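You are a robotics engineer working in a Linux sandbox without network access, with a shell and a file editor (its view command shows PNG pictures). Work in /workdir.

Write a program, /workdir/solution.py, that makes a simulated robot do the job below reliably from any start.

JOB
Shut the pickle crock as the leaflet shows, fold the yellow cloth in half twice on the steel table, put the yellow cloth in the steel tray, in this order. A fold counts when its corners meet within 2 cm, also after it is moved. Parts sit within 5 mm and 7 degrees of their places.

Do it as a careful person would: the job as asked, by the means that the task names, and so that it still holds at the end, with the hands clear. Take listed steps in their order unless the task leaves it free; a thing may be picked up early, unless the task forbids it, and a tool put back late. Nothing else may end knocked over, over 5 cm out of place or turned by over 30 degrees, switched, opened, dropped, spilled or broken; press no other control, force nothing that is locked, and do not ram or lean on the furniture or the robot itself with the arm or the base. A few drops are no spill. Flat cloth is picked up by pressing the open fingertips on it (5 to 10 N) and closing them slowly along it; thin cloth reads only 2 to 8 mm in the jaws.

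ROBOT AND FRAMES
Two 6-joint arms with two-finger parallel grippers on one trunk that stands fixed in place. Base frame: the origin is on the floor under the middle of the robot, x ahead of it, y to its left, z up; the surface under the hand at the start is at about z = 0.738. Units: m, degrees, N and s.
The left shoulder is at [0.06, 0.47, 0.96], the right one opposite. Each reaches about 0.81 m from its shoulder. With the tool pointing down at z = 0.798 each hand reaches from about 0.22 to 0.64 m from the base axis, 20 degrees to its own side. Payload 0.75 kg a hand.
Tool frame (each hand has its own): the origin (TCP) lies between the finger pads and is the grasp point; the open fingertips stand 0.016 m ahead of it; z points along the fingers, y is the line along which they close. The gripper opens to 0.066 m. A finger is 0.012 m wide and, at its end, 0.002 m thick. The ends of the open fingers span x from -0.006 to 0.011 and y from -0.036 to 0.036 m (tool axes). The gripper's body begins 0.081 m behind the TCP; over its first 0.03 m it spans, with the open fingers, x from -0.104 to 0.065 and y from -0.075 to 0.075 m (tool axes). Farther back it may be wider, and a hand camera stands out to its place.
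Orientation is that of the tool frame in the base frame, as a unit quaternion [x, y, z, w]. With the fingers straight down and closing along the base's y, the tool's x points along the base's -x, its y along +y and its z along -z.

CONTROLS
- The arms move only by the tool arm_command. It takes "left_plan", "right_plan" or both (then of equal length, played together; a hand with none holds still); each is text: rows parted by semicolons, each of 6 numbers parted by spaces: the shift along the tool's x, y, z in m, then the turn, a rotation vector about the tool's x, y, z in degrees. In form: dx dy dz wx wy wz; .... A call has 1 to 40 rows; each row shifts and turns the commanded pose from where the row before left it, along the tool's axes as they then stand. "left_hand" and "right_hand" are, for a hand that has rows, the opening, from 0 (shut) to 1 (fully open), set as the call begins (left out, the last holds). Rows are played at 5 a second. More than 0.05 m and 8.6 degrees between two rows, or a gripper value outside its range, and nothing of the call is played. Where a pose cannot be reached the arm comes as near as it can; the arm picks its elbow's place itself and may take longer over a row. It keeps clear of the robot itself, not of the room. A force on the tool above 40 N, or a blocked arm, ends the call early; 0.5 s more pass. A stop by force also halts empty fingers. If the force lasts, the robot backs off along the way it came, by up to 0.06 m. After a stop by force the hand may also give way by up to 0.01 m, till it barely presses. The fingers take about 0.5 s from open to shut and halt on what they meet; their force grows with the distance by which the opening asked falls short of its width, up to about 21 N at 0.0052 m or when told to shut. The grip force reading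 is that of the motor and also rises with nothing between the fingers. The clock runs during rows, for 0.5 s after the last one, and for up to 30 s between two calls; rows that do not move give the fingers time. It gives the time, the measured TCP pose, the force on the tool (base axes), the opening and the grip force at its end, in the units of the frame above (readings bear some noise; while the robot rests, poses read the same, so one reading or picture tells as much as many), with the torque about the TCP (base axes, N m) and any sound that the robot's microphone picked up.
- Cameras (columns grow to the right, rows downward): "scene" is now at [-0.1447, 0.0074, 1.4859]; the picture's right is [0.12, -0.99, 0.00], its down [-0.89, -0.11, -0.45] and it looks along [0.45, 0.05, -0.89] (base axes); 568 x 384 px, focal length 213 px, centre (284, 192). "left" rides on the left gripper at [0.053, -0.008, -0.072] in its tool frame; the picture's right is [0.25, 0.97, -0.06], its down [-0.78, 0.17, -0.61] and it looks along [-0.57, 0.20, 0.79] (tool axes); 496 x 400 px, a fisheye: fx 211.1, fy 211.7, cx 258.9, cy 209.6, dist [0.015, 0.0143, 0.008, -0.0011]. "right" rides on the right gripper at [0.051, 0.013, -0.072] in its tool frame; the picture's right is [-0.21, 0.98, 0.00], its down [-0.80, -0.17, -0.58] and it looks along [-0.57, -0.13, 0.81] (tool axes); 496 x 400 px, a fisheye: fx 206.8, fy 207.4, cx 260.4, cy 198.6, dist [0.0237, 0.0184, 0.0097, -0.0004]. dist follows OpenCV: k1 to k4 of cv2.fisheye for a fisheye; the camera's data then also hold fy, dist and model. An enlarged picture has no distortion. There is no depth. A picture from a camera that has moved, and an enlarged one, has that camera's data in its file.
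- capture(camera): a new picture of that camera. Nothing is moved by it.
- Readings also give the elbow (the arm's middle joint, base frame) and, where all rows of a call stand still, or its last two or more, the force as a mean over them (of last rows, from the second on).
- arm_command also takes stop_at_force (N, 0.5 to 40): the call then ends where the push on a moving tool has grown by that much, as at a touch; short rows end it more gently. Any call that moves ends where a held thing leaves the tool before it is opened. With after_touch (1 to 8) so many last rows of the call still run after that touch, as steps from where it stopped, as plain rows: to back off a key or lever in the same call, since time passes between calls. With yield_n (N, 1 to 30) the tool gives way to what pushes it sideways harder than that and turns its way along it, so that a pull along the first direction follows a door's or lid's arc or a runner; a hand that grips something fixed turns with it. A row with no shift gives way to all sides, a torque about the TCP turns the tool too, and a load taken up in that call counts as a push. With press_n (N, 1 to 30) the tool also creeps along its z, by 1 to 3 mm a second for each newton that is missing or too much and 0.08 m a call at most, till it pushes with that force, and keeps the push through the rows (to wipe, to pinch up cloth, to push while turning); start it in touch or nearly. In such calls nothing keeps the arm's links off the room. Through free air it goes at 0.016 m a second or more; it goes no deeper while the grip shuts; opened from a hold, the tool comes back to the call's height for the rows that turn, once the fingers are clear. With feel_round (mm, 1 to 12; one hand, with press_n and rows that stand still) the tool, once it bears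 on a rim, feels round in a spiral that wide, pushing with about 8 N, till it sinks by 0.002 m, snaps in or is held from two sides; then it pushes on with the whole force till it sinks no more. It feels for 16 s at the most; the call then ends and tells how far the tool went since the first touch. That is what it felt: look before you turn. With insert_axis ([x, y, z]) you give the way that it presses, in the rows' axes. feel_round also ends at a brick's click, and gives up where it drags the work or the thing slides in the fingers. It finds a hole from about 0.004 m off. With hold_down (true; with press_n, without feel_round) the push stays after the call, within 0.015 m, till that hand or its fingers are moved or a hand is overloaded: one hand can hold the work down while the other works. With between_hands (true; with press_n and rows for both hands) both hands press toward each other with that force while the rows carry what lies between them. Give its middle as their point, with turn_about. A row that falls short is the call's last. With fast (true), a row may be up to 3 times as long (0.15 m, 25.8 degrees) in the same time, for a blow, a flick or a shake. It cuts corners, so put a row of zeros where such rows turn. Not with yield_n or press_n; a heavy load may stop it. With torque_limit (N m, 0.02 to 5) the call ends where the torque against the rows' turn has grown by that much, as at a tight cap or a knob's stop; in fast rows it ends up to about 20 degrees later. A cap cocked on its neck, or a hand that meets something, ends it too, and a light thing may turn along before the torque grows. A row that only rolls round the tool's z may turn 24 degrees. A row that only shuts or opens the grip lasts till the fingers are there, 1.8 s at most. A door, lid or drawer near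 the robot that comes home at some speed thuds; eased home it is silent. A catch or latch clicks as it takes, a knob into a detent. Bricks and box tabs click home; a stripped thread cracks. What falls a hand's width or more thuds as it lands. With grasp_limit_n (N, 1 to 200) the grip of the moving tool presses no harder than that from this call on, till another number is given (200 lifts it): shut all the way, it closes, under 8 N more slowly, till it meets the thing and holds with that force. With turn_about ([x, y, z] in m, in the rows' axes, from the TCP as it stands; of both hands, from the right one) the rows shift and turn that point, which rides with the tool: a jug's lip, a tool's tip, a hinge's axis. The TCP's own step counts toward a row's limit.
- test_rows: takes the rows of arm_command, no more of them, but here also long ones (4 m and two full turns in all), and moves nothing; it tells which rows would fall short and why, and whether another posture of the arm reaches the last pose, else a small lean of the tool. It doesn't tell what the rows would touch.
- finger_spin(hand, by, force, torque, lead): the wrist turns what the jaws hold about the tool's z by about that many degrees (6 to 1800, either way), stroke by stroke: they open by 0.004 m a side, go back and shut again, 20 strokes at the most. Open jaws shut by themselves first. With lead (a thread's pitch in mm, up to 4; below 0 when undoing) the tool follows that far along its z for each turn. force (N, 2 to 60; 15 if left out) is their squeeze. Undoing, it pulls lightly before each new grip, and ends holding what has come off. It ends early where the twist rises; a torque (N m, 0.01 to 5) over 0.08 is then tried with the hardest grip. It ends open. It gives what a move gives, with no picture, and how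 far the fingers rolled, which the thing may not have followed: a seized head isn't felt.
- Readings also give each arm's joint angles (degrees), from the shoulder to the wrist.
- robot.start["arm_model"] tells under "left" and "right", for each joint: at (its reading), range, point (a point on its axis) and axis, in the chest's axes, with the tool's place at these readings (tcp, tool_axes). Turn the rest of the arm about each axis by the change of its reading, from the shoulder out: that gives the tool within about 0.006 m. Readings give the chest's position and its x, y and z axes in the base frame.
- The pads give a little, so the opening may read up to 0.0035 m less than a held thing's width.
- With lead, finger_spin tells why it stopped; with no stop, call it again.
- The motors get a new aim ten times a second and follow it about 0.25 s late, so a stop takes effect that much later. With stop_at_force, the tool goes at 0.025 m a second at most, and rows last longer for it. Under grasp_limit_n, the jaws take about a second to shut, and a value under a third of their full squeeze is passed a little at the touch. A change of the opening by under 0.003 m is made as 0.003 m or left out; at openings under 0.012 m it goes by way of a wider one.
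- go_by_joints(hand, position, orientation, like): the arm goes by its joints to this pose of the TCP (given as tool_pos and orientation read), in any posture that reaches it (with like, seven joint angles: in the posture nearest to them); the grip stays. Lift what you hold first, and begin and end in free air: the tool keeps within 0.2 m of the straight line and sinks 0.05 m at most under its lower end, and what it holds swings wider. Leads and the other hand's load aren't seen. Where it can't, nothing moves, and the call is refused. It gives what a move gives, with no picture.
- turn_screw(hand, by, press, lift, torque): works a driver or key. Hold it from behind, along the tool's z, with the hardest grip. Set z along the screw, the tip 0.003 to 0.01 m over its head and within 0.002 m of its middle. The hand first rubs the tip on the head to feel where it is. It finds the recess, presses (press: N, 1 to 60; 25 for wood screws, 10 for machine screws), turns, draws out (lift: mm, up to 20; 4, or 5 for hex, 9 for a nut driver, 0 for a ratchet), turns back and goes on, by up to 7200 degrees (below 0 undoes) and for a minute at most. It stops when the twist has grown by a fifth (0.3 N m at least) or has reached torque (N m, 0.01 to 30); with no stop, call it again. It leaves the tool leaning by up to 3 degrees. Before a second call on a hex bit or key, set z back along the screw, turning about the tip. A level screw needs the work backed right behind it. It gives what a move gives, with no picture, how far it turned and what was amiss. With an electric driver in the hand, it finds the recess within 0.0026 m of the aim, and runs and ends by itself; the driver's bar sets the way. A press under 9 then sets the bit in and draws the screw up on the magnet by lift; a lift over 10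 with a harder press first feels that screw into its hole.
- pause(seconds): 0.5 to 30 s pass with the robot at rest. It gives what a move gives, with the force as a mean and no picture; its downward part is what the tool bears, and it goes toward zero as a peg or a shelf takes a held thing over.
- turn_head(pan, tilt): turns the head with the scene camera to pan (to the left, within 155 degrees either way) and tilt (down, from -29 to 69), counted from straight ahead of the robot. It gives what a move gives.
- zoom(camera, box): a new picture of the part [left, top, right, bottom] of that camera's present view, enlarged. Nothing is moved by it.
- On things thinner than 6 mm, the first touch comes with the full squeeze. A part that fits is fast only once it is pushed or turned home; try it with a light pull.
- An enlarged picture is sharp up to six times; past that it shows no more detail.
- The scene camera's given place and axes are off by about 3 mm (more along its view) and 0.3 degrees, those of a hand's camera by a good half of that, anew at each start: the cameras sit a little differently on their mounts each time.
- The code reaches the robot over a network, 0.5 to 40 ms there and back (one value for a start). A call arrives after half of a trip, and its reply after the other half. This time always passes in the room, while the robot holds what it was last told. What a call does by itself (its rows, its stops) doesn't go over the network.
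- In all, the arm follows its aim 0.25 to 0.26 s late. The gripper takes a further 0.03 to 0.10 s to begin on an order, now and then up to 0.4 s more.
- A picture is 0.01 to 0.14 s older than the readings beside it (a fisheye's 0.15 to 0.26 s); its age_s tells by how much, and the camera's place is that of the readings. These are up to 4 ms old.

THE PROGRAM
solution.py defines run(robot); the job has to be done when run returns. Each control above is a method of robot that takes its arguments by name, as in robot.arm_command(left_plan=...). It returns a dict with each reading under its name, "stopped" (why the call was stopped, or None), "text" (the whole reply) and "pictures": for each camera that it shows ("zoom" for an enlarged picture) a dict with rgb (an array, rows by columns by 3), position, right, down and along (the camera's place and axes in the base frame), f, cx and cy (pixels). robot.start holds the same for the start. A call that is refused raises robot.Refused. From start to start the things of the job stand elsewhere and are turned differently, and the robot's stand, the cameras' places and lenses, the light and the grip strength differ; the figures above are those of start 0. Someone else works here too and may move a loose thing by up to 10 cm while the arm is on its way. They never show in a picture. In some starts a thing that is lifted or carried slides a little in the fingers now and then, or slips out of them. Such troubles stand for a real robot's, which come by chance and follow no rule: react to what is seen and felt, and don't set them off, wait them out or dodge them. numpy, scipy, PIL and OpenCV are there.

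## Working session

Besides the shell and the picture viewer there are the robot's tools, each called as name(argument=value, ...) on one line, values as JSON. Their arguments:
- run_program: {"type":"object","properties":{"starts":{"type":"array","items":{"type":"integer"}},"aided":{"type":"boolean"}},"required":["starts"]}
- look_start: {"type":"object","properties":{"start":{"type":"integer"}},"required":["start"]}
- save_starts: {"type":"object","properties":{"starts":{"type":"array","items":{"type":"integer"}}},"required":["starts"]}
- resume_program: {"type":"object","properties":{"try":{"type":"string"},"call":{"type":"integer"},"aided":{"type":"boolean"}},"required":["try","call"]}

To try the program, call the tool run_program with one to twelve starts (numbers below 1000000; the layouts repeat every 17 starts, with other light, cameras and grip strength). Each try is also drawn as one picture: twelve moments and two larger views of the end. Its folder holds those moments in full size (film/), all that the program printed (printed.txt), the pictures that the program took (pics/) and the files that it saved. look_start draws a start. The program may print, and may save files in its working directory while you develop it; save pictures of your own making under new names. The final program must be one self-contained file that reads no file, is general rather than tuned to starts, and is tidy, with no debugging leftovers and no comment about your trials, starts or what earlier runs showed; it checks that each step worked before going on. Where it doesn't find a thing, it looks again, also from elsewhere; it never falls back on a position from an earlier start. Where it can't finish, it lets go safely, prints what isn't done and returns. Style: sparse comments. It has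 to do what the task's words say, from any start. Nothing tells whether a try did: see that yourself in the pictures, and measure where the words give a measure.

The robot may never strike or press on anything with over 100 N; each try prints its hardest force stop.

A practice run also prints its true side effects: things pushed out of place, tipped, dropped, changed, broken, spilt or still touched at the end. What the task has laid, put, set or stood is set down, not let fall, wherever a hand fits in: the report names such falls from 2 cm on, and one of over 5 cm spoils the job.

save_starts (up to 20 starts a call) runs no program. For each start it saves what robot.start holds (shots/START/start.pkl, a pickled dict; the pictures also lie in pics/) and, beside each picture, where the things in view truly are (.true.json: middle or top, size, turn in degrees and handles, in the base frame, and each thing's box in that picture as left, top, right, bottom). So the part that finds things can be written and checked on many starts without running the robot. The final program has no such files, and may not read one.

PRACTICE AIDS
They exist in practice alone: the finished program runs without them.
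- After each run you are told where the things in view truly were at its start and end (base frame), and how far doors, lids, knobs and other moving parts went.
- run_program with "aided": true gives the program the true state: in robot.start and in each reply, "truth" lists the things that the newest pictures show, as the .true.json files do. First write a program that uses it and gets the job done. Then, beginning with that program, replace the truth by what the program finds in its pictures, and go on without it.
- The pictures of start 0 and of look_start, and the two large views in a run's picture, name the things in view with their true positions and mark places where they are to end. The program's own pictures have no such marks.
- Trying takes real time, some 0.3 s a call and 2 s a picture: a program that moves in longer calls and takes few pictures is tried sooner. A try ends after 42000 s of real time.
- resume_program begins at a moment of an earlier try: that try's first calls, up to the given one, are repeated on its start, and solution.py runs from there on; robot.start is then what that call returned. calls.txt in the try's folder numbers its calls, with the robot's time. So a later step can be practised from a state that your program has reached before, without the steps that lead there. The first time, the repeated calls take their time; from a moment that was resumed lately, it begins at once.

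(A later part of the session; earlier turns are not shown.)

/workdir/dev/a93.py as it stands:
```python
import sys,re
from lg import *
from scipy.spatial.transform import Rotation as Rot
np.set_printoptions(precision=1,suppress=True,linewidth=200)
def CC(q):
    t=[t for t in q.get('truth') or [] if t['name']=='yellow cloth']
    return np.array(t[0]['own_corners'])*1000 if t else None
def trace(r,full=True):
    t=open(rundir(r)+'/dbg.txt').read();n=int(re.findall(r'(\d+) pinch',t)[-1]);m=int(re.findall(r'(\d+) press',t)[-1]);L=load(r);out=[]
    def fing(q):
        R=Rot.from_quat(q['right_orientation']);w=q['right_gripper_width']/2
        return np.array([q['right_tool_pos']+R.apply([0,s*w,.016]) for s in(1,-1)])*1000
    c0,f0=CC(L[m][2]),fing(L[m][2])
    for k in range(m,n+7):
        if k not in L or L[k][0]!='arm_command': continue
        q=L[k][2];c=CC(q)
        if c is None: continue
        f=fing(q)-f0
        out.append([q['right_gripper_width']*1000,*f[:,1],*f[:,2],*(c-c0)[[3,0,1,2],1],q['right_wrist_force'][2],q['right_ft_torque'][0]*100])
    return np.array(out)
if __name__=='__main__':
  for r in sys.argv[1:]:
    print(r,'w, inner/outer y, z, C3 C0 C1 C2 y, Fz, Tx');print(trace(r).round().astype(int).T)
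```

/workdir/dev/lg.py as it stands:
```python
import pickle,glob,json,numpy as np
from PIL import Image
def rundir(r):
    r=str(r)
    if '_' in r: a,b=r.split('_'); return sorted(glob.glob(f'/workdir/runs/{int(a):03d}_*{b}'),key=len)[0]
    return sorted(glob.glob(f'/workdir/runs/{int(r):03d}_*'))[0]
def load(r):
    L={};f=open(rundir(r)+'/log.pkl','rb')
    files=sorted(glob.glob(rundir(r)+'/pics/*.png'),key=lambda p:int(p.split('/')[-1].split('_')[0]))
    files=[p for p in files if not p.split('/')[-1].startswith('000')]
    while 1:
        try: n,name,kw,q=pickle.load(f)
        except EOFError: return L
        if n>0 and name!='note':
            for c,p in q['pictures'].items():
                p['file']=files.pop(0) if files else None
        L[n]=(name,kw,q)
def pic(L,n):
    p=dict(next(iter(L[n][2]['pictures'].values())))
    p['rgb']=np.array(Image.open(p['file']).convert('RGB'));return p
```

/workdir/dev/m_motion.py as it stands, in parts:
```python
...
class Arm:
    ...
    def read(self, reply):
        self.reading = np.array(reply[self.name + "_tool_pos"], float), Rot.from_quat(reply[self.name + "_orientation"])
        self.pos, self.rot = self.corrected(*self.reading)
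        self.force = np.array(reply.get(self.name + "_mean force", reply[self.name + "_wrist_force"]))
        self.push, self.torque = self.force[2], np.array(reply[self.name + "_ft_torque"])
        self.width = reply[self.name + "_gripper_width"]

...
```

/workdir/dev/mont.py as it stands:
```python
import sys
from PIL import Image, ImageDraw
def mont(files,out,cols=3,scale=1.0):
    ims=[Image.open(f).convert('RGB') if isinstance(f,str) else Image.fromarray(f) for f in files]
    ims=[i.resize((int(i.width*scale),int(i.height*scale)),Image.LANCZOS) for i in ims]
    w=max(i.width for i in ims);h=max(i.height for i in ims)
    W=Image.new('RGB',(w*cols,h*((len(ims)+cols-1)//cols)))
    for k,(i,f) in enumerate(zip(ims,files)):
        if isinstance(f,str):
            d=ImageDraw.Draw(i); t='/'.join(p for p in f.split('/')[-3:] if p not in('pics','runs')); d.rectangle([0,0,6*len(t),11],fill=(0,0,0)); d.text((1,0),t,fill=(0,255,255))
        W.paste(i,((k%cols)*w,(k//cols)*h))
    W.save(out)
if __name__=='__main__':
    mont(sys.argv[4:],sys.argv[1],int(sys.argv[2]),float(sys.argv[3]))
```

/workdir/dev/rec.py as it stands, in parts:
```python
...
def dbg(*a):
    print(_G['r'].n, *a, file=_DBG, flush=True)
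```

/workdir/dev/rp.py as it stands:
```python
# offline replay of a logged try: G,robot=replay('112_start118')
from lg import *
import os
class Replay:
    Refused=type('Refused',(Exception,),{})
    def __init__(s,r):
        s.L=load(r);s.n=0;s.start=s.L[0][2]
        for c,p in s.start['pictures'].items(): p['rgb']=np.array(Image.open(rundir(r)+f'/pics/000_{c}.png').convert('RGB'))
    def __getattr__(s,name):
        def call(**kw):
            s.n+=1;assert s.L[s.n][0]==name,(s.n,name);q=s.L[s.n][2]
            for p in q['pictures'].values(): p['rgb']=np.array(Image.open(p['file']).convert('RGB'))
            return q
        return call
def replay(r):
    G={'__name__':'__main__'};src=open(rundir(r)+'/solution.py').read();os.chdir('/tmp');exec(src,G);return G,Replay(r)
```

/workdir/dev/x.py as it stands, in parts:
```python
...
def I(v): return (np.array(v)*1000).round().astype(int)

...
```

run_program(starts=[119,120,121,126,127,128,129,130,131,132,133,134], aided=true)

```text
start 119: the program ran to its end; ended at 725 s after 478 calls; force stops 0; side effects: none; picture: runs/117_start119/film.png
truly, at the start (base frame, m): wooden disc middle [0.398, 0.345, 0.767], turned -89.0 degrees; stone ring middle [0.528, 0.217, 0.755], turned -78.0 degrees; stone ring middle [0.599, 0.233, 0.752], turned -84.0 degrees; crock lid middle [0.32, 0.242, 0.767], turned -89.0 degrees; yellow cloth middle [0.428, -0.04, 0.739], its own corners [[0.29, 0.163, 0.739], [0.27, -0.233, 0.743], [0.568, -0.244, 0.739], [0.584, 0.153, 0.739]], 100% lying open; steel table top [0.585, -0.041, 0.738], turned -89.0 degrees; cloth tray top [0.464, -0.397, 0.742], turned -103.0 degrees; crock work board middle [0.423, 0.291, 0.742], turned -89.0 degrees; pickle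 crock middle [0.525, 0.335, 0.796], turned -89.0 degrees; steel tray middle [0.464, -0.397, 0.749], turned -103.0 degrees
truly, at the end (base frame, m): crock lid middle [0.526, 0.335, 0.859], turned -63.0 degrees; yellow cloth middle [0.447, -0.407, 0.748], its own corners [[0.55, -0.352, 0.744], [0.549, -0.352, 0.752], [0.541, -0.355, 0.752], [0.551, -0.353, 0.743]], 24% lying open; steel table top [0.585, -0.041, 0.738], turned -89.0 degrees; cloth tray top [0.464, -0.397, 0.742], turned -103.0 degrees; steel tray middle [0.464, -0.397, 0.749], turned -103.0 degrees; pickle crock middle [0.525, 0.335, 0.796], turned -89.0 degrees; crock work board middle [0.423, 0.291, 0.742], turned -89.0 degrees
Trying again: the stone ring has moved
Trying again: stopped in row 3 (left hand): the held thing left the tool; the commanded pose is now the measured one
Trying again: stopped in row 5 (left hand): the held thing left the tool; the commanded pose is now the measured one

start 120: the program ran to its end; ended at 744 s after 495 calls; force stops 0; side effects: none; picture: runs/117_start120/film.png
truly, at the start (base frame, m): wooden disc middle [0.422, 0.33, 0.776], turned -90.0 degrees; stone ring middle [0.445, 0.195, 0.764], turned -114.0 degrees; stone ring middle [0.554, 0.188, 0.764], turned -104.0 degrees; crock lid middle [0.342, 0.228, 0.776], turned -90.0 degrees; yellow cloth middle [0.468, -0.052, 0.749], its own corners [[0.306, 0.135, 0.748], [0.509, -0.113, 0.749], [0.602, -0.261, 0.748], [0.603, 0.138, 0.749]], 84% lying open; steel table top [0.6, -0.061, 0.747], turned -90.0 degrees; cloth tray top [0.442, -0.417, 0.751], turned -91.0 degrees; crock work board middle [0.446, 0.275, 0.751], turned -90.0 degrees; pickle crock middle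 [0.549, 0.316, 0.805], turned -90.0 degrees; steel tray middle [0.442, -0.417, 0.758], turned -91.0 degrees
truly, at the end (base frame, m): crock lid middle [0.549, 0.316, 0.868], turned -66.0 degrees; yellow cloth middle [0.454, -0.425, 0.757], its own corners [[0.537, -0.345, 0.754], [0.554, -0.375, 0.752], [0.537, -0.348, 0.76], [0.544, -0.348, 0.752]], 24% lying open; steel table top [0.6, -0.061, 0.747], turned -90.0 degrees; cloth tray top [0.442, -0.417, 0.751], turned -91.0 degrees; steel tray middle [0.442, -0.417, 0.758], turned -91.0 degrees; pickle crock middle [0.549, 0.316, 0.805], turned -90.0 degrees; crock work board middle [0.446, 0.275, 0.751], turned -90.0 degrees
Trying again: the fingers have taken both layers
Trying again: the fingers have taken both layers
Trying again: the fingers have taken both layers
Trying again: the fingers have taken both layers

start 121: the program ran to its end; ended at 690 s after 454 calls; force stops 0; side effects: none; picture: runs/117_start121/film.png
truly, at the start (base frame, m): wooden disc middle [0.351, 0.365, 0.764], turned -114.0 degrees; stone ring middle [0.422, 0.167, 0.752], turned -15.0 degrees; stone ring middle [0.685, 0.167, 0.744], turned 126.0 degrees; crock lid middle [0.323, 0.223, 0.764], turned -92.0 degrees; yellow cloth middle [0.417, -0.063, 0.739], its own corners [[0.287, 0.134, 0.737], [0.271, -0.264, 0.74], [0.393, -0.135, 0.738], [0.582, 0.124, 0.737]], 87% lying open; steel table top [0.57, -0.075, 0.736], turned -92.0 degrees; cloth tray top [0.421, -0.4, 0.74], turned -85.0 degrees; crock work board middle [0.429, 0.266, 0.74], turned -92.0 degrees; pickle crock middle [0.533, 0.303, 0.793], turned -92.0 degrees; pickle crock leaflet middle [0.705, -0.128, 0.869],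 turned -88.0 degrees; steel tray middle [0.421, -0.4, 0.747], turned -85.0 degrees
truly, at the end (base frame, m): crock lid middle [0.534, 0.304, 0.856], turned -67.0 degrees; yellow cloth middle [0.425, -0.406, 0.747], its own corners [[0.494, -0.322, 0.743], [0.521, -0.324, 0.748], [0.506, -0.332, 0.752], [0.493, -0.323, 0.741]], 26% lying open; steel table top [0.57, -0.075, 0.736], turned -92.0 degrees; cloth tray top [0.421, -0.4, 0.74], turned -85.0 degrees; steel tray middle [0.421, -0.4, 0.747], turned -85.0 degrees; pickle crock middle [0.533, 0.303, 0.793], turned -92.0 degrees; crock work board middle [0.429, 0.266, 0.74], turned -92.0 degrees
truly, parts that move: light switch rocker turns from -7 (shut) to 7 (open) degrees: 7 at the start, 7 to 7 on the way, 7 at the end
Trying again: the fingers have missed the cloth
Trying again: stopped in row 6 (right hand): the held thing left the tool; the commanded pose is now the measured one

start 126: the program ran to its end; ended at 605 s after 411 calls; force stops 0; side effects: none; picture: runs/117_start126/film.png
truly, at the start (base frame, m): wooden disc middle [0.34, 0.374, 0.763], turned -16.0 degrees; stone ring middle [0.484, 0.213, 0.751], turned -84.0 degrees; stone ring middle [0.572, 0.192, 0.751], turned -179.0 degrees; crock lid middle [0.357, 0.229, 0.763], turned -85.0 degrees; yellow cloth middle [0.496, -0.047, 0.736], its own corners [[0.332, 0.136, 0.736], [0.366, -0.259, 0.739], [0.663, -0.231, 0.736], [0.626, 0.165, 0.736]], 100% lying open; steel table top [0.641, -0.035, 0.735], turned -85.0 degrees; cloth tray top [0.502, -0.391, 0.739], turned -77.0 degrees; pickle crock middle [0.555, 0.336, 0.792], turned -85.0 degrees; crock work board middle [0.456, 0.285, 0.739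], turned -85.0 degrees; steel tray middle [0.502, -0.391, 0.746], turned -77.0 degrees
truly, at the end (base frame, m): crock lid middle [0.557, 0.335, 0.855], turned -61.0 degrees; yellow cloth middle [0.515, -0.396, 0.744], its own corners [[0.581, -0.301, 0.741], [0.585, -0.302, 0.747], [0.578, -0.307, 0.748], [0.584, -0.303, 0.74]], 23% lying open; steel table top [0.641, -0.035, 0.735], turned -85.0 degrees; cloth tray top [0.502, -0.391, 0.739], turned -77.0 degrees; steel tray middle [0.502, -0.391, 0.746], turned -77.0 degrees; pickle crock middle [0.556, 0.336, 0.792], turned -85.0 degrees; crock work board middle [0.456, 0.285, 0.739], turned -85.0 degrees

start 127: the program ran to its end; ended at 609 s after 402 calls; force stops 0; side effects: none; picture: runs/117_start127/film.png
truly, at the start (base frame, m): wooden disc middle [0.459, 0.389, 0.765], turned -90.0 degrees; stone ring middle [0.471, 0.258, 0.752], turned 86.0 degrees; stone ring middle [0.642, 0.259, 0.752], turned 176.0 degrees; crock lid middle [0.379, 0.287, 0.764], turned -90.0 degrees; yellow cloth middle [0.495, -0.01, 0.737], its own corners [[0.352, 0.189, 0.737], [0.342, -0.207, 0.74], [0.64, -0.211, 0.737], [0.647, 0.186, 0.737]], 100% lying open; steel table top [0.638, -0.001, 0.736], turned -90.0 degrees; cloth tray top [0.502, -0.33, 0.74], turned -88.0 degrees; crock work board middle [0.483, 0.334, 0.74], turned -90.0 degrees; pickle crock middle [0.586, 0.376, 0.793], turned -90.0 degrees; steel tray middle [0.502, -0.33, 0.747], turned -88.0 degrees
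truly, at the end (base frame, m): crock lid middle [0.586, 0.376, 0.856], turned -70.0 degrees; yellow cloth middle [0.511, -0.351, 0.745], its own corners [[0.6, -0.278, 0.742], [0.606, -0.277, 0.75], [0.597, -0.276, 0.751], [0.601, -0.281, 0.741]], 24% lying open; steel table top [0.638, -0.001, 0.736], turned -90.0 degrees; cloth tray top [0.502, -0.33, 0.74], turned -88.0 degrees; crock work board middle [0.483, 0.334, 0.74], turned -90.0 degrees; pickle crock middle [0.586, 0.376, 0.793], turned -90.0 degrees; steel tray middle [0.502, -0.33, 0.747], turned -88.0 degrees

start 128: the program ran to its end; ended at 609 s after 393 calls; force stops 0; side effects: none; picture: runs/117_start128/film.png
truly, at the start (base frame, m): wooden disc middle [0.426, 0.297, 0.767], turned -110.0 degrees; stone ring middle [0.441, 0.129, 0.755], turned -9.0 degrees; stone ring middle [0.627, 0.125, 0.751], turned 57.0 degrees; crock lid middle [0.338, 0.17, 0.767], turned -95.0 degrees; yellow cloth middle [0.425, -0.126, 0.739], its own corners [[0.296, 0.083, 0.739], [0.258, -0.312, 0.743], [0.555, -0.337, 0.739], [0.59, 0.059, 0.74]], 100% lying open; steel table top [0.569, -0.141, 0.738], turned -95.0 degrees; cloth tray top [0.423, -0.456, 0.742], turned -94.0 degrees; crock work board middle [0.446, 0.207, 0.742], turned -95.0 degrees; pickle crock middle [0.552, 0.239, 0.796], turned -95.0 degrees; steel tray middle [0.423, -0.456, 0.749], turned -94.0 degrees; pickle crock leaflet middle [0.761, -0.095, 0.871], turned -95.0 degrees
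truly, at the end (base frame, m): crock lid middle [0.544, 0.236, 0.859], turned -79.0 degrees; yellow cloth middle [0.432, -0.461, 0.748], its own corners [[0.527, -0.396, 0.744], [0.533, -0.397, 0.754], [0.518, -0.407, 0.756], [0.529, -0.398, 0.743]], 23% lying open; steel table top [0.569, -0.141, 0.738], turned -95.0 degrees; cloth tray top [0.423, -0.456, 0.742], turned -94.0 degrees; steel tray middle [0.423, -0.456, 0.749], turned -94.0 degrees
Trying again: the hand cannot get at the stone ring
Trying again: something is in the hand's way

start 129: the program ran to its end; ended at 569 s after 385 calls; force stops 0; side effects: none; picture: runs/117_start129/film.png
truly, at the start (base frame, m): wooden disc middle [0.351, 0.491, 0.768], turned -148.0 degrees; stone ring middle [0.457, 0.341, 0.756], turned -83.0 degrees; stone ring middle [0.591, 0.335, 0.755], turned -127.0 degrees; crock lid middle [0.313, 0.35, 0.768], turned -83.0 degrees; yellow cloth middle [0.447, 0.067, 0.74], its own corners [[0.281, 0.248, 0.74], [0.319, -0.146, 0.744], [0.615, -0.114, 0.74], [0.573, 0.281, 0.741]], 100% lying open; steel table top [0.603, 0.094, 0.74], turned -83.0 degrees; cloth tray top [0.457, -0.294, 0.743], turned -89.0 degrees; crock work board middle [0.411, 0.408, 0.743], turned -83.0 degrees; pickle crock middle [0.508, 0.462, 0.797], turned -83.0 degrees; steel tray middle [0.457, -0.294, 0.75], turned -89.0 degrees
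truly, at the end (base frame, m): crock lid middle [0.508, 0.463, 0.86], turned -59.0 degrees; yellow cloth middle [0.446, -0.299, 0.749], its own corners [[0.517, -0.207, 0.746], [0.513, -0.205, 0.754], [0.509, -0.205, 0.757], [0.519, -0.209, 0.744]], 24% lying open; steel table top [0.603, 0.094, 0.74], turned -83.0 degrees; cloth tray top [0.457, -0.294, 0.743], turned -89.0 degrees; pickle crock middle [0.508, 0.462, 0.797], turned -83.0 degrees; crock work board middle [0.411, 0.408, 0.743], turned -83.0 degrees; steel tray middle [0.457, -0.294, 0.75], turned -89.0 degrees
Trying again: the stone ring has moved
Trying again: stopped in row 5 (left hand): the held thing left the tool; the commanded pose is now the measured one
Trying again: a pose is out of reach

start 130: the program ran to its end; ended at 783 s after 513 calls; force stops 0; side effects: none; picture: runs/117_start130/film.png
truly, at the start (base frame, m): wooden disc middle [0.419, 0.402, 0.776], turned -52.0 degrees; stone ring middle [0.464, 0.202, 0.764], turned -52.0 degrees; stone ring middle [0.698, 0.21, 0.756], turned 47.0 degrees; crock lid middle [0.37, 0.258, 0.776], turned -94.0 degrees; yellow cloth middle [0.448, -0.043, 0.749], its own corners [[0.315, 0.164, 0.749], [0.285, -0.232, 0.752], [0.582, -0.251, 0.749], [0.609, 0.146, 0.749]], 100% lying open; steel table top [0.607, -0.048, 0.748], turned -94.0 degrees; cloth tray top [0.466, -0.378, 0.752], turned -105.0 degrees; crock work board middle [0.477, 0.297, 0.752], turned -94.0 degrees; pickle crock middle [0.583, 0.332, 0.805], turned -94.0 degrees; steel tray middle [0.466, -0.378, 0.759], turned -105.0 degrees
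truly, at the end (base frame, m): crock lid middle [0.549, 0.33, 0.868], turned -76.0 degrees; yellow cloth middle [0.475, -0.385, 0.756], its own corners [[0.578, -0.335, 0.754], [0.583, -0.337, 0.759], [0.578, -0.339, 0.761], [0.578, -0.335, 0.753]], 23% lying open; steel table top [0.607, -0.048, 0.748], turned -94.0 degrees; cloth tray top [0.466, -0.378, 0.752], turned -105.0 degrees; steel tray middle [0.466, -0.378, 0.759], turned -105.0 degrees; pickle crock middle [0.548, 0.331, 0.805], turned -94.0 degrees; crock work board middle [0.477, 0.297, 0.752], turned -94.0 degrees
truly, parts that move: light switch rocker turns from -7 (shut) to 7 (open) degrees: 7 at the start, 7 to 7 on the way, 7 at the end
Trying again: stopped in row 4 (left hand): the held thing left the tool; the commanded pose is now the measured one
Trying again: the hand cannot get at the stone ring
Trying again: stopped in row 1 (left hand): the held thing left the tool; the commanded pose is now the measured one
Trying again: stopped in row 4 (left hand): the held thing left the tool; the commanded pose is now the measured one
Trying again: stopped in row 4 (left hand): the held thing left the tool; the commanded pose is now the measured one
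Trying again: the stone ring has moved
Trying again: stopped in row 5 (left hand): the held thing left the tool; the commanded pose is now the measured one

start 131: the program ran to its end; ended at 680 s after 455 calls; force stops 0; side effects: none; picture: runs/117_start131/film.png
truly, at the start (base frame, m): wooden disc middle [0.475, 0.447, 0.778], turned -96.0 degrees; stone ring middle [0.501, 0.3, 0.766], turned -44.0 degrees; stone ring middle [0.732, 0.301, 0.758], turned 173.0 degrees; crock lid middle [0.385, 0.355, 0.778], turned -96.0 degrees; yellow cloth middle [0.446, 0.055, 0.75], its own corners [[0.313, 0.261, 0.75], [0.285, -0.135, 0.754], [0.582, -0.153, 0.75], [0.607, 0.244, 0.751]], 100% lying open; steel table top [0.61, 0.04, 0.75], turned -96.0 degrees; cloth tray top [0.449, -0.284, 0.754], turned -106.0 degrees; crock work board middle [0.493, 0.39, 0.754], turned -96.0 degrees; pickle crock middle [0.6, 0.421, 0.807], turned -96.0 degrees; steel tray middle [0.449, -0.284, 0.761], turned -106.0 degrees
truly, at the end (base frame, m): crock lid middle [0.601, 0.42, 0.87], turned -82.0 degrees; yellow cloth middle [0.449, -0.286, 0.761], its own corners [[0.557, -0.241, 0.756], [0.56, -0.237, 0.764], [0.55, -0.244, 0.764], [0.557, -0.245, 0.754]], 25% lying open; steel table top [0.61, 0.04, 0.75], turned -96.0 degrees; cloth tray top [0.449, -0.284, 0.754], turned -106.0 degrees; crock work board middle [0.493, 0.39, 0.754], turned -96.0 degrees; pickle crock middle [0.602, 0.421, 0.807], turned -97.0 degrees; steel tray middle [0.449, -0.284, 0.761], turned -106.0 degrees
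Trying again: the wooden disc has moved
Trying again: the wooden disc has shifted in the fingers

start 132: the program ran to its end; ended at 610 s after 422 calls; force stops 0; side effects: none; picture: runs/117_start132/film.png
truly, at the start (base frame, m): wooden disc middle [0.327, 0.364, 0.776], turned 174.0 degrees; stone ring middle [0.47, 0.175, 0.764], turned 171.0 degrees; stone ring middle [0.6, 0.15, 0.756], turned -88.0 degrees; crock lid middle [0.292, 0.224, 0.776], turned -88.0 degrees; yellow cloth middle [0.404, -0.069, 0.748], its own corners [[0.25, 0.122, 0.748], [0.263, -0.275, 0.752], [0.561, -0.261, 0.748], [0.544, 0.136, 0.748]], 100% lying open; steel table top [0.562, -0.053, 0.747], turned -88.0 degrees; cloth tray top [0.453, -0.405, 0.751], turned -96.0 degrees; crock work board middle [0.394, 0.275, 0.751], turned -88.0 degrees; pickle crock middle [0.495, 0.321, 0.805], turned -88.0 degrees; steel tray middle [0.453, -0.405, 0.758], turned -96.0 degrees
truly, at the end (base frame, m): crock lid middle [0.494, 0.322, 0.868], turned -60.0 degrees; yellow cloth middle [0.463, -0.414, 0.758], its own corners [[0.547, -0.346, 0.754], [0.574, -0.348, 0.758], [0.569, -0.355, 0.763], [0.544, -0.346, 0.752]], 26% lying open; steel table top [0.562, -0.053, 0.747], turned -88.0 degrees; cloth tray top [0.453, -0.405, 0.751], turned -96.0 degrees; steel tray middle [0.453, -0.405, 0.758], turned -96.0 degrees; pickle crock middle [0.495, 0.321, 0.805], turned -88.0 degrees; crock work board middle [0.394, 0.275, 0.751], turned -88.0 degrees

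start 133: the program ran to its end; ended at 568 s after 381 calls; force stops 0; side effects: none; picture: runs/117_start133/film.png
truly, at the start (base frame, m): wooden disc middle [0.376, 0.424, 0.762], turned -57.0 degrees; stone ring middle [0.636, 0.227, 0.742], turned 176.0 degrees; stone ring middle [0.467, 0.24, 0.75], turned 176.0 degrees; crock lid middle [0.315, 0.282, 0.762], turned -93.0 degrees; yellow cloth middle [0.383, -0.01, 0.734], its own corners [[0.251, 0.197, 0.734], [0.22, -0.198, 0.738], [0.517, -0.218, 0.734], [0.545, 0.178, 0.735]], 100% lying open; steel table top [0.558, -0.02, 0.734], turned -93.0 degrees; cloth tray top [0.372, -0.345, 0.737], turned -84.0 degrees; steel tray middle [0.372, -0.345, 0.744], turned -84.0 degrees; crock work board middle [0.422, 0.323, 0.737], turned -93.0 degrees; pickle crock middle [0.527, 0.359, 0.791], turned -93.0 degrees; pickle crock leaflet middle [0.743, -0.065, 0.866], turned -84.0 degrees
truly, at the end (base frame, m): crock lid middle [0.527, 0.359, 0.854], turned -70.0 degrees; yellow cloth middle [0.381, -0.351, 0.745], its own corners [[0.454, -0.269, 0.74], [0.479, -0.27, 0.745], [0.473, -0.283, 0.755], [0.456, -0.272, 0.738]], 26% lying open; steel table top [0.558, -0.02, 0.734], turned -93.0 degrees; cloth tray top [0.372, -0.345, 0.737], turned -84.0 degrees; steel tray middle [0.372, -0.345, 0.744], turned -84.0 degrees; pickle crock middle [0.527, 0.359, 0.791], turned -93.0 degrees; crock work board middle [0.422, 0.323, 0.737], turned -93.0 degrees

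start 134: the program ran to its end; ended at 580 s after 383 calls; force stops 0; side effects: none; picture: runs/117_start134/film.png
truly, at the start (base frame, m): wooden disc middle [0.378, 0.405, 0.765], turned -88.0 degrees; stone ring middle [0.437, 0.264, 0.753], turned -109.0 degrees; stone ring middle [0.518, 0.269, 0.753], turned -73.0 degrees; crock lid middle [0.302, 0.3, 0.765], turned -88.0 degrees; yellow cloth middle [0.397, 0.006, 0.737], its own corners [[0.24, 0.195, 0.737], [0.259, -0.201, 0.741], [0.556, -0.184, 0.737], [0.535, 0.213, 0.738]], 100% lying open; steel table top [0.572, 0.021, 0.736], turned -88.0 degrees; cloth tray top [0.423, -0.313, 0.74], turned -85.0 degrees; pickle crock middle [0.506, 0.396, 0.794], turned -88.0 degrees; crock work board middle [0.404, 0.35, 0.74], turned -88.0 degrees; steel tray middle [0.423, -0.313, 0.747], turned -85.0 degrees; pickle crock leaflet middle [0.732, -0.032, 0.869], turned -85.0 degrees
truly, at the end (base frame, m): crock lid middle [0.505, 0.396, 0.857], turned -62.0 degrees; yellow cloth middle [0.434, -0.319, 0.746], its own corners [[0.522, -0.241, 0.743], [0.517, -0.237, 0.751], [0.512, -0.235, 0.752], [0.522, -0.245, 0.741]], 24% lying open; steel table top [0.572, 0.021, 0.736], turned -88.0 degrees; cloth tray top [0.423, -0.313, 0.74], turned -85.0 degrees; pickle crock middle [0.506, 0.396, 0.794], turned -88.0 degrees; crock work board middle [0.404, 0.35, 0.74], turned -88.0 degrees; steel tray middle [0.423, -0.313, 0.747], turned -85.0 degrees
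Trying again: the wooden disc has moved
Trying again: stopped in row 5 (left hand): the held thing left the tool; the commanded pose is now the measured one
```

```bash
cd /workdir/dev; R=$(ls ../runs | tail -1 | cut -c1-3); echo $R; ./d4 $R; for d in ../runs/${R}_*; do sed 's/\[ */[/g; s/  */ /g' $d/dbg2.txt | awk -F'[' '/ P /{printf "[%s ",$5} / on /{printf "on[%s ",$3} /</{printf "%s",$0} END{print ""}' | sed 's/0\.[0-9]* max//g'; done
```

```text
117
119 L0 J11.2 J11.8 [3.2 4.6] T[-37 -11 19] |373 [2 -2] [-8 2] [-1 3] z10 =14 [4.6] |446 [1 -1] [-9 -4] [-2 0] z15 =14
120 L1 flap [2.4] !the fingers have taken both layers flap [2.2] !the fingers have taken both layers flap [2.6] !the fingers have taken both layers flap [2.4] !the fingers have taken both layers flap [1.3] [2. 2.] [2.4 5.1] T[-32 -18 19] |411 [8 -5] [9 -1] [16 -33] z8 =37 [4.4] |458 [7 -3] [0 -3] [17 -30] z14 =35
121 L2 flap [0.] !the fingers have missed the cloth flap [1.8] !l; the commanded pose is now the measured one [2.2 2.] [3.1 2.9] T[-49 -12 17] |361 [-1 -2] [2 -7] [27 3] z12 =30 [3.3] |424 [0 0] [11 -10] [27 -2] z17 =28
126 L7 J9.9 J11.2 [3.7 11.9] T[-42 -15 21] |317 [3 -5] [-1 -2] [4 1] z9 =9 [4.4] |377 [3 -2] [-3 -6] [4 -1] z13 =11
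127 L8 [4.5 4.3] T[-30 -20 19] |295 [1 -4] [-2 3] [8 4] z11 =14 [5.] |363 [1 -3] [-2 2] [5 1] z15 =12
128 L9 [4.3 6.] T[-37 -17 20] !something is in the hand's way |302 [1 -3] [-21 4] [-1 5] z19 =29 [4.8] |362 [1 -1] [-10 -11] [4 0] z22 =23
129 L10 [4.7 8.6] T[-37 -21 17] |302 [1 -4] [-5 9] [-2 9] z12 =18 [5.] |354 [2 -1] [-6 2] [-4 3] z17 =15
130 L11 J9.9 [4.8 4.4] T[-35 -23 19] |421 [2 -3] [3 -4] [6 0] z9 =9 [5.1] |478 [0 0] [0 -4] [5 -2] z12 =8
131 L12 [3.1 11.3] T[-34 -17 18] |353 [2 -6] [-8 0] [1 11] z9 =20 [6.2] |426 [0 -4] [-8 -3] [3 5] z14 =15
132 L13 J6.0 J6.0 J6.6 [5. 2.3] T[-28 -30 26] |321 [-2 -3] [19 5] [24 11] z14 =31 [6.4] |392 [-2 0] [23 -9] [28 -2] z17 =31
133 L14 [2.5 4.] T[-34 -27 17] |293 [3 -6] [13 -5] [23 4] z16 =24 [5.8] |350 [1 -3] [18 -15] [25 -1] z23 =28
134 L15 [4. 5.4] T[-43 -16 19] |292 [0 -7] [-7 10] [-3 8] z11 =21 [6.8] |351 [0 -4] [-10 7] [-6 5] z16 =18
[6 15 15 5]  10 14 on[6 7 7 5]  9 9 [6 14 14 5]  10 14 on[6 7 8 5]  9 10 [6 14 14 5]  10 14 
[7 5 14 5]  34 35 on[7 5 8 5]  33 33 [7 5 13 5]  34 34 on[8 5 10 5]  34 34 [7 5 13 5]  34 35 
[7 13 17 5]  27 28 on[5 8 6 4]  30 30 [7 12 16 5]  28 29 on[5 13 7 4]  29 30 [7 12 16 5]  28 29 
[6 13 13 5]  9 11 on[5 6 7 4]  9 9 [6 12 13 5]  9 11 on[5 6 7 4]  9 9 [6 12 13 5]  9 11 
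[7 14 15 5]  7 12 on[5 7 8 5]  8 8 [6 14 15 5]  8 12 on[6 7 10 5]  8 9 [6 14 15 5]  9 12 
[6 18 22 5]  18 23 on[6 7 16 5]  22 24 [6 16 20 5]  20 22 on[6 8 8 5]  20 20 [6 16 18 5]  18 19 
[7 14 17 5]  9 15 on[6 7 10 5]  7 9 [7 15 18 5]  10 16 on[6 7 12 5]  8 10 [7 15 18 5]  11 17 
[6 11 12 5]  5 8 on[7 8 10 5]  5 6 [6 11 12 5]  6 8 on[6 7 11 4]  7 9 [6 11 13 5]  5 9 
[6 15 14 4]  14 15 on[5 7 7 4]  14 14 [6 14 14 4]  13 14 on[5 7 7 4]  14 14 [6 14 14 4]  12 13 
[7 12 17 5]  30 31 on[5 5 6 5]  30 30 [7 11 16 5]  30 31 on[5 5 7 5]  30 30 [7 11 16 5]  30 31 
[7 13 23 5]  25 28 on[7 5 6 5]  26 26 [7 12 22 5]  25 28 on[6 9 10 5]  26 26 [7 12 22 5]  25 28 
[7 15 16 5]  15 18 on[6 7 9 5]  14 14 [7 15 16 5]  14 18 on[6 7 9 5]  13 13 [7 15 16 5]  14 18 
```

```bash
cd /workdir/dev
cat > a101.py <<'EOF'
import sys,re
from lg import *
from a93 import CC,Rot
for r in sys.argv[1:]:
    r=r.replace('_','_start');t=re.sub(r'\[ +','[',open(rundir(r)+'/dbg.txt').read());L=load(r)
    n,o=re.findall(r'(\d+) over \S+ T \[(.*?)\]',t)[-1];n=int(n);T=np.array(o.split(),float);m=int(re.findall(r'(\d+) iron',t)[-1]) if 'iron' in t else n+9
    ks=[k for k in range(n-3,m) if L[k][0]=='arm_command']
    def tip(k,h='left'):
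        q=L[k][2];return (q[h+'_tool_pos']+Rot.from_quat(q[h+'_orientation']).apply([0,0,.016]))*1000
    ks=ks[:8]+ks[-9:-8]+ks[-6:-5]+ks[-4:-3]+ks[-1:]
    P=np.array([tip(k)-tip(ks[0])+T for k in ks]);C=np.array([CC(L[k][2]) for k in ks]);C-=C[0,0];I=lambda v:' '.join('%d'%a for a in v.round())
    print(r,n,*re.findall(r'lifted sp \d+(.*)',t)[-1:],'Px',I(P[:7,0]),'z',I(P[:7,2]),'\n  C1x',I(C[:,1,0]),'z',I(C[:8,1,2]),'| C2x',I(C[:,2,0]),'z',I(C[:8,2,2]),'| C0',I(C[[1,2,3,7,8,-1],0,0]))
EOF
python a101.py 117_121 117_132 117_133 112_123 117_128 117_126 117_127 117_130; python - <<'EOF'
import re
from lg import *
from mont import mont
F=[]
for r in('117_start121','117_start132','117_start133','117_start127'):
    t=open(rundir(r)+'/dbg.txt').read();L=load(r);n=int(re.findall(r'(\d+) over \S+ T',t)[-1]);m=int(re.findall(r'(\d+) iron',t)[-1])
    z=[k for k in range(n,m+4) if L[k][2]['pictures']]
    p=pic(L,n-1);i=Image.fromarray(p['rgb']).rotate(np.degrees(np.arctan2(p['right'][2],-p['down'][2])),Image.BICUBIC)
    F+=[np.array(i.resize((300,300)))]+[np.array(Image.fromarray(pic(L,k)['rgb'][102:282,194:374]).resize((300,300),Image.BICUBIC)) for k in(z[3],z[-1])]
mont(F,'/workdir/v/a.png',6,.8)
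EOF
```

```text
117_start121 314  [-6 -1  7] [-8 12 -1] [3.1 2.9] Px -49 -35 -36 -28 -24 -16 -16 z 17 9 10 16 17 21 21 
  C1x -52 -49 -43 -25 -18 -6 -5 21 26 24 25 27 z 13 24 51 51 51 49 48 15 | C2x -50 -39 -32 -19 -15 -11 -12 -7 -2 3 0 -1 z 21 33 33 26 26 23 22 10 | C0 0 -1 -1 -1 3 0
117_start132 273  [-3 10 -3] [-12  16  -1] [5.  2.3] Px -28 -20 -20 -12 -7 -1 -1 z 26 11 11 20 23 24 24 
  C1x -43 -37 -29 -3 -2 -1 -1 3 5 6 5 3 z 22 11 30 18 18 18 18 17 | C2x -32 -28 -34 -11 -9 -8 -8 -3 -2 2 -2 -3 z 21 5 6 19 19 18 19 16 | C0 -7 -10 -15 -15 -13 -17
117_start133 242  [-3  7 -1] [-6 13  4] [2.5 4. ] Px -34 -21 -19 -13 -8 -1 -2 z 17 8 11 18 19 22 22 
  C1x -44 -38 -30 2 12 12 12 13 15 12 18 16 z 19 28 38 26 12 13 13 13 | C2x -38 -28 -23 -8 -2 -2 -2 -1 3 4 6 1 z 14 9 28 18 11 11 12 13 | C0 2 -3 -4 -4 0 -3
112_start123 284  [1 13  7] [1  5 18] [3.2 4. ] Px -34 -28 -27 -20 -14 -8 -7 z 24 11 14 20 22 25 25 
  C1x -33 -33 -21 14 14 14 14 14 17 18 17 16 z 40 27 32 13 13 13 13 13 | C2x -33 -21 -21 -16 -10 -4 -4 -4 2 11 13 11 z 29 15 6 4 4 5 5 5 | C0 0 -1 -1 -1 0 0
117_start128 281  [-12  11  -6] [-10  19   4] [4.3 6. ] Px -37 -31 -30 -25 -21 -17 -17 z 20 11 13 19 20 22 21 
  C1x -47 -42 -31 -5 -5 -5 -5 -5 -31 -5 -5 z 21 17 31 19 19 19 19 19 | C2x -44 -39 -33 -25 -25 -25 -25 -25 -33 -25 -25 z 10 7 18 17 17 17 17 17 | C0 4 0 -4 -4 0 -4
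117_start126 269  [1 9 0] [1 6 5] [3.7 11.9] Px -42 -31 -31 -25 -18 -12 -14 z 21 12 12 18 21 22 21 
  C1x -44 -40 -32 -8 -8 -8 -8 -8 -8 -6 -5 1 z 20 19 23 13 13 13 13 13 | C2x -44 -40 -36 -14 -15 -15 -15 -15 -19 -14 -7 -4 z 15 1 23 18 18 18 18 18 | C0 2 0 -4 -4 -4 -2
117_start127 250  [-3 13 -5] [-4 18  6] [4.5 4.3] Px -30 -18 -18 -10 -5 2 1 z 19 11 13 20 21 23 22 
  C1x -41 -35 -12 -3 -3 -3 -3 -3 1 0 5 6 z 20 15 19 13 13 13 13 13 | C2x -39 -33 -20 -20 -20 -20 -20 -20 -16 -16 -1 -3 z 9 1 18 17 17 17 17 17 | C0 1 -3 -4 -4 0 0
117_start130 376  [-2  8 -4] [-2 13 -2] [4.8 4.4] Px -35 -22 -22 -15 -10 -3 -2 z 19 11 11 19 21 22 22 
  C1x -41 -33 -19 0 1 2 2 2 3 2 3 3 z 15 12 23 12 11 10 10 10 | C2x -40 -33 -31 -23 -16 -20 -20 -9 -8 -8 -3 -3 z 13 3 14 20 21 21 21 17 | C0 2 -2 -5 -4 -3 -3
```

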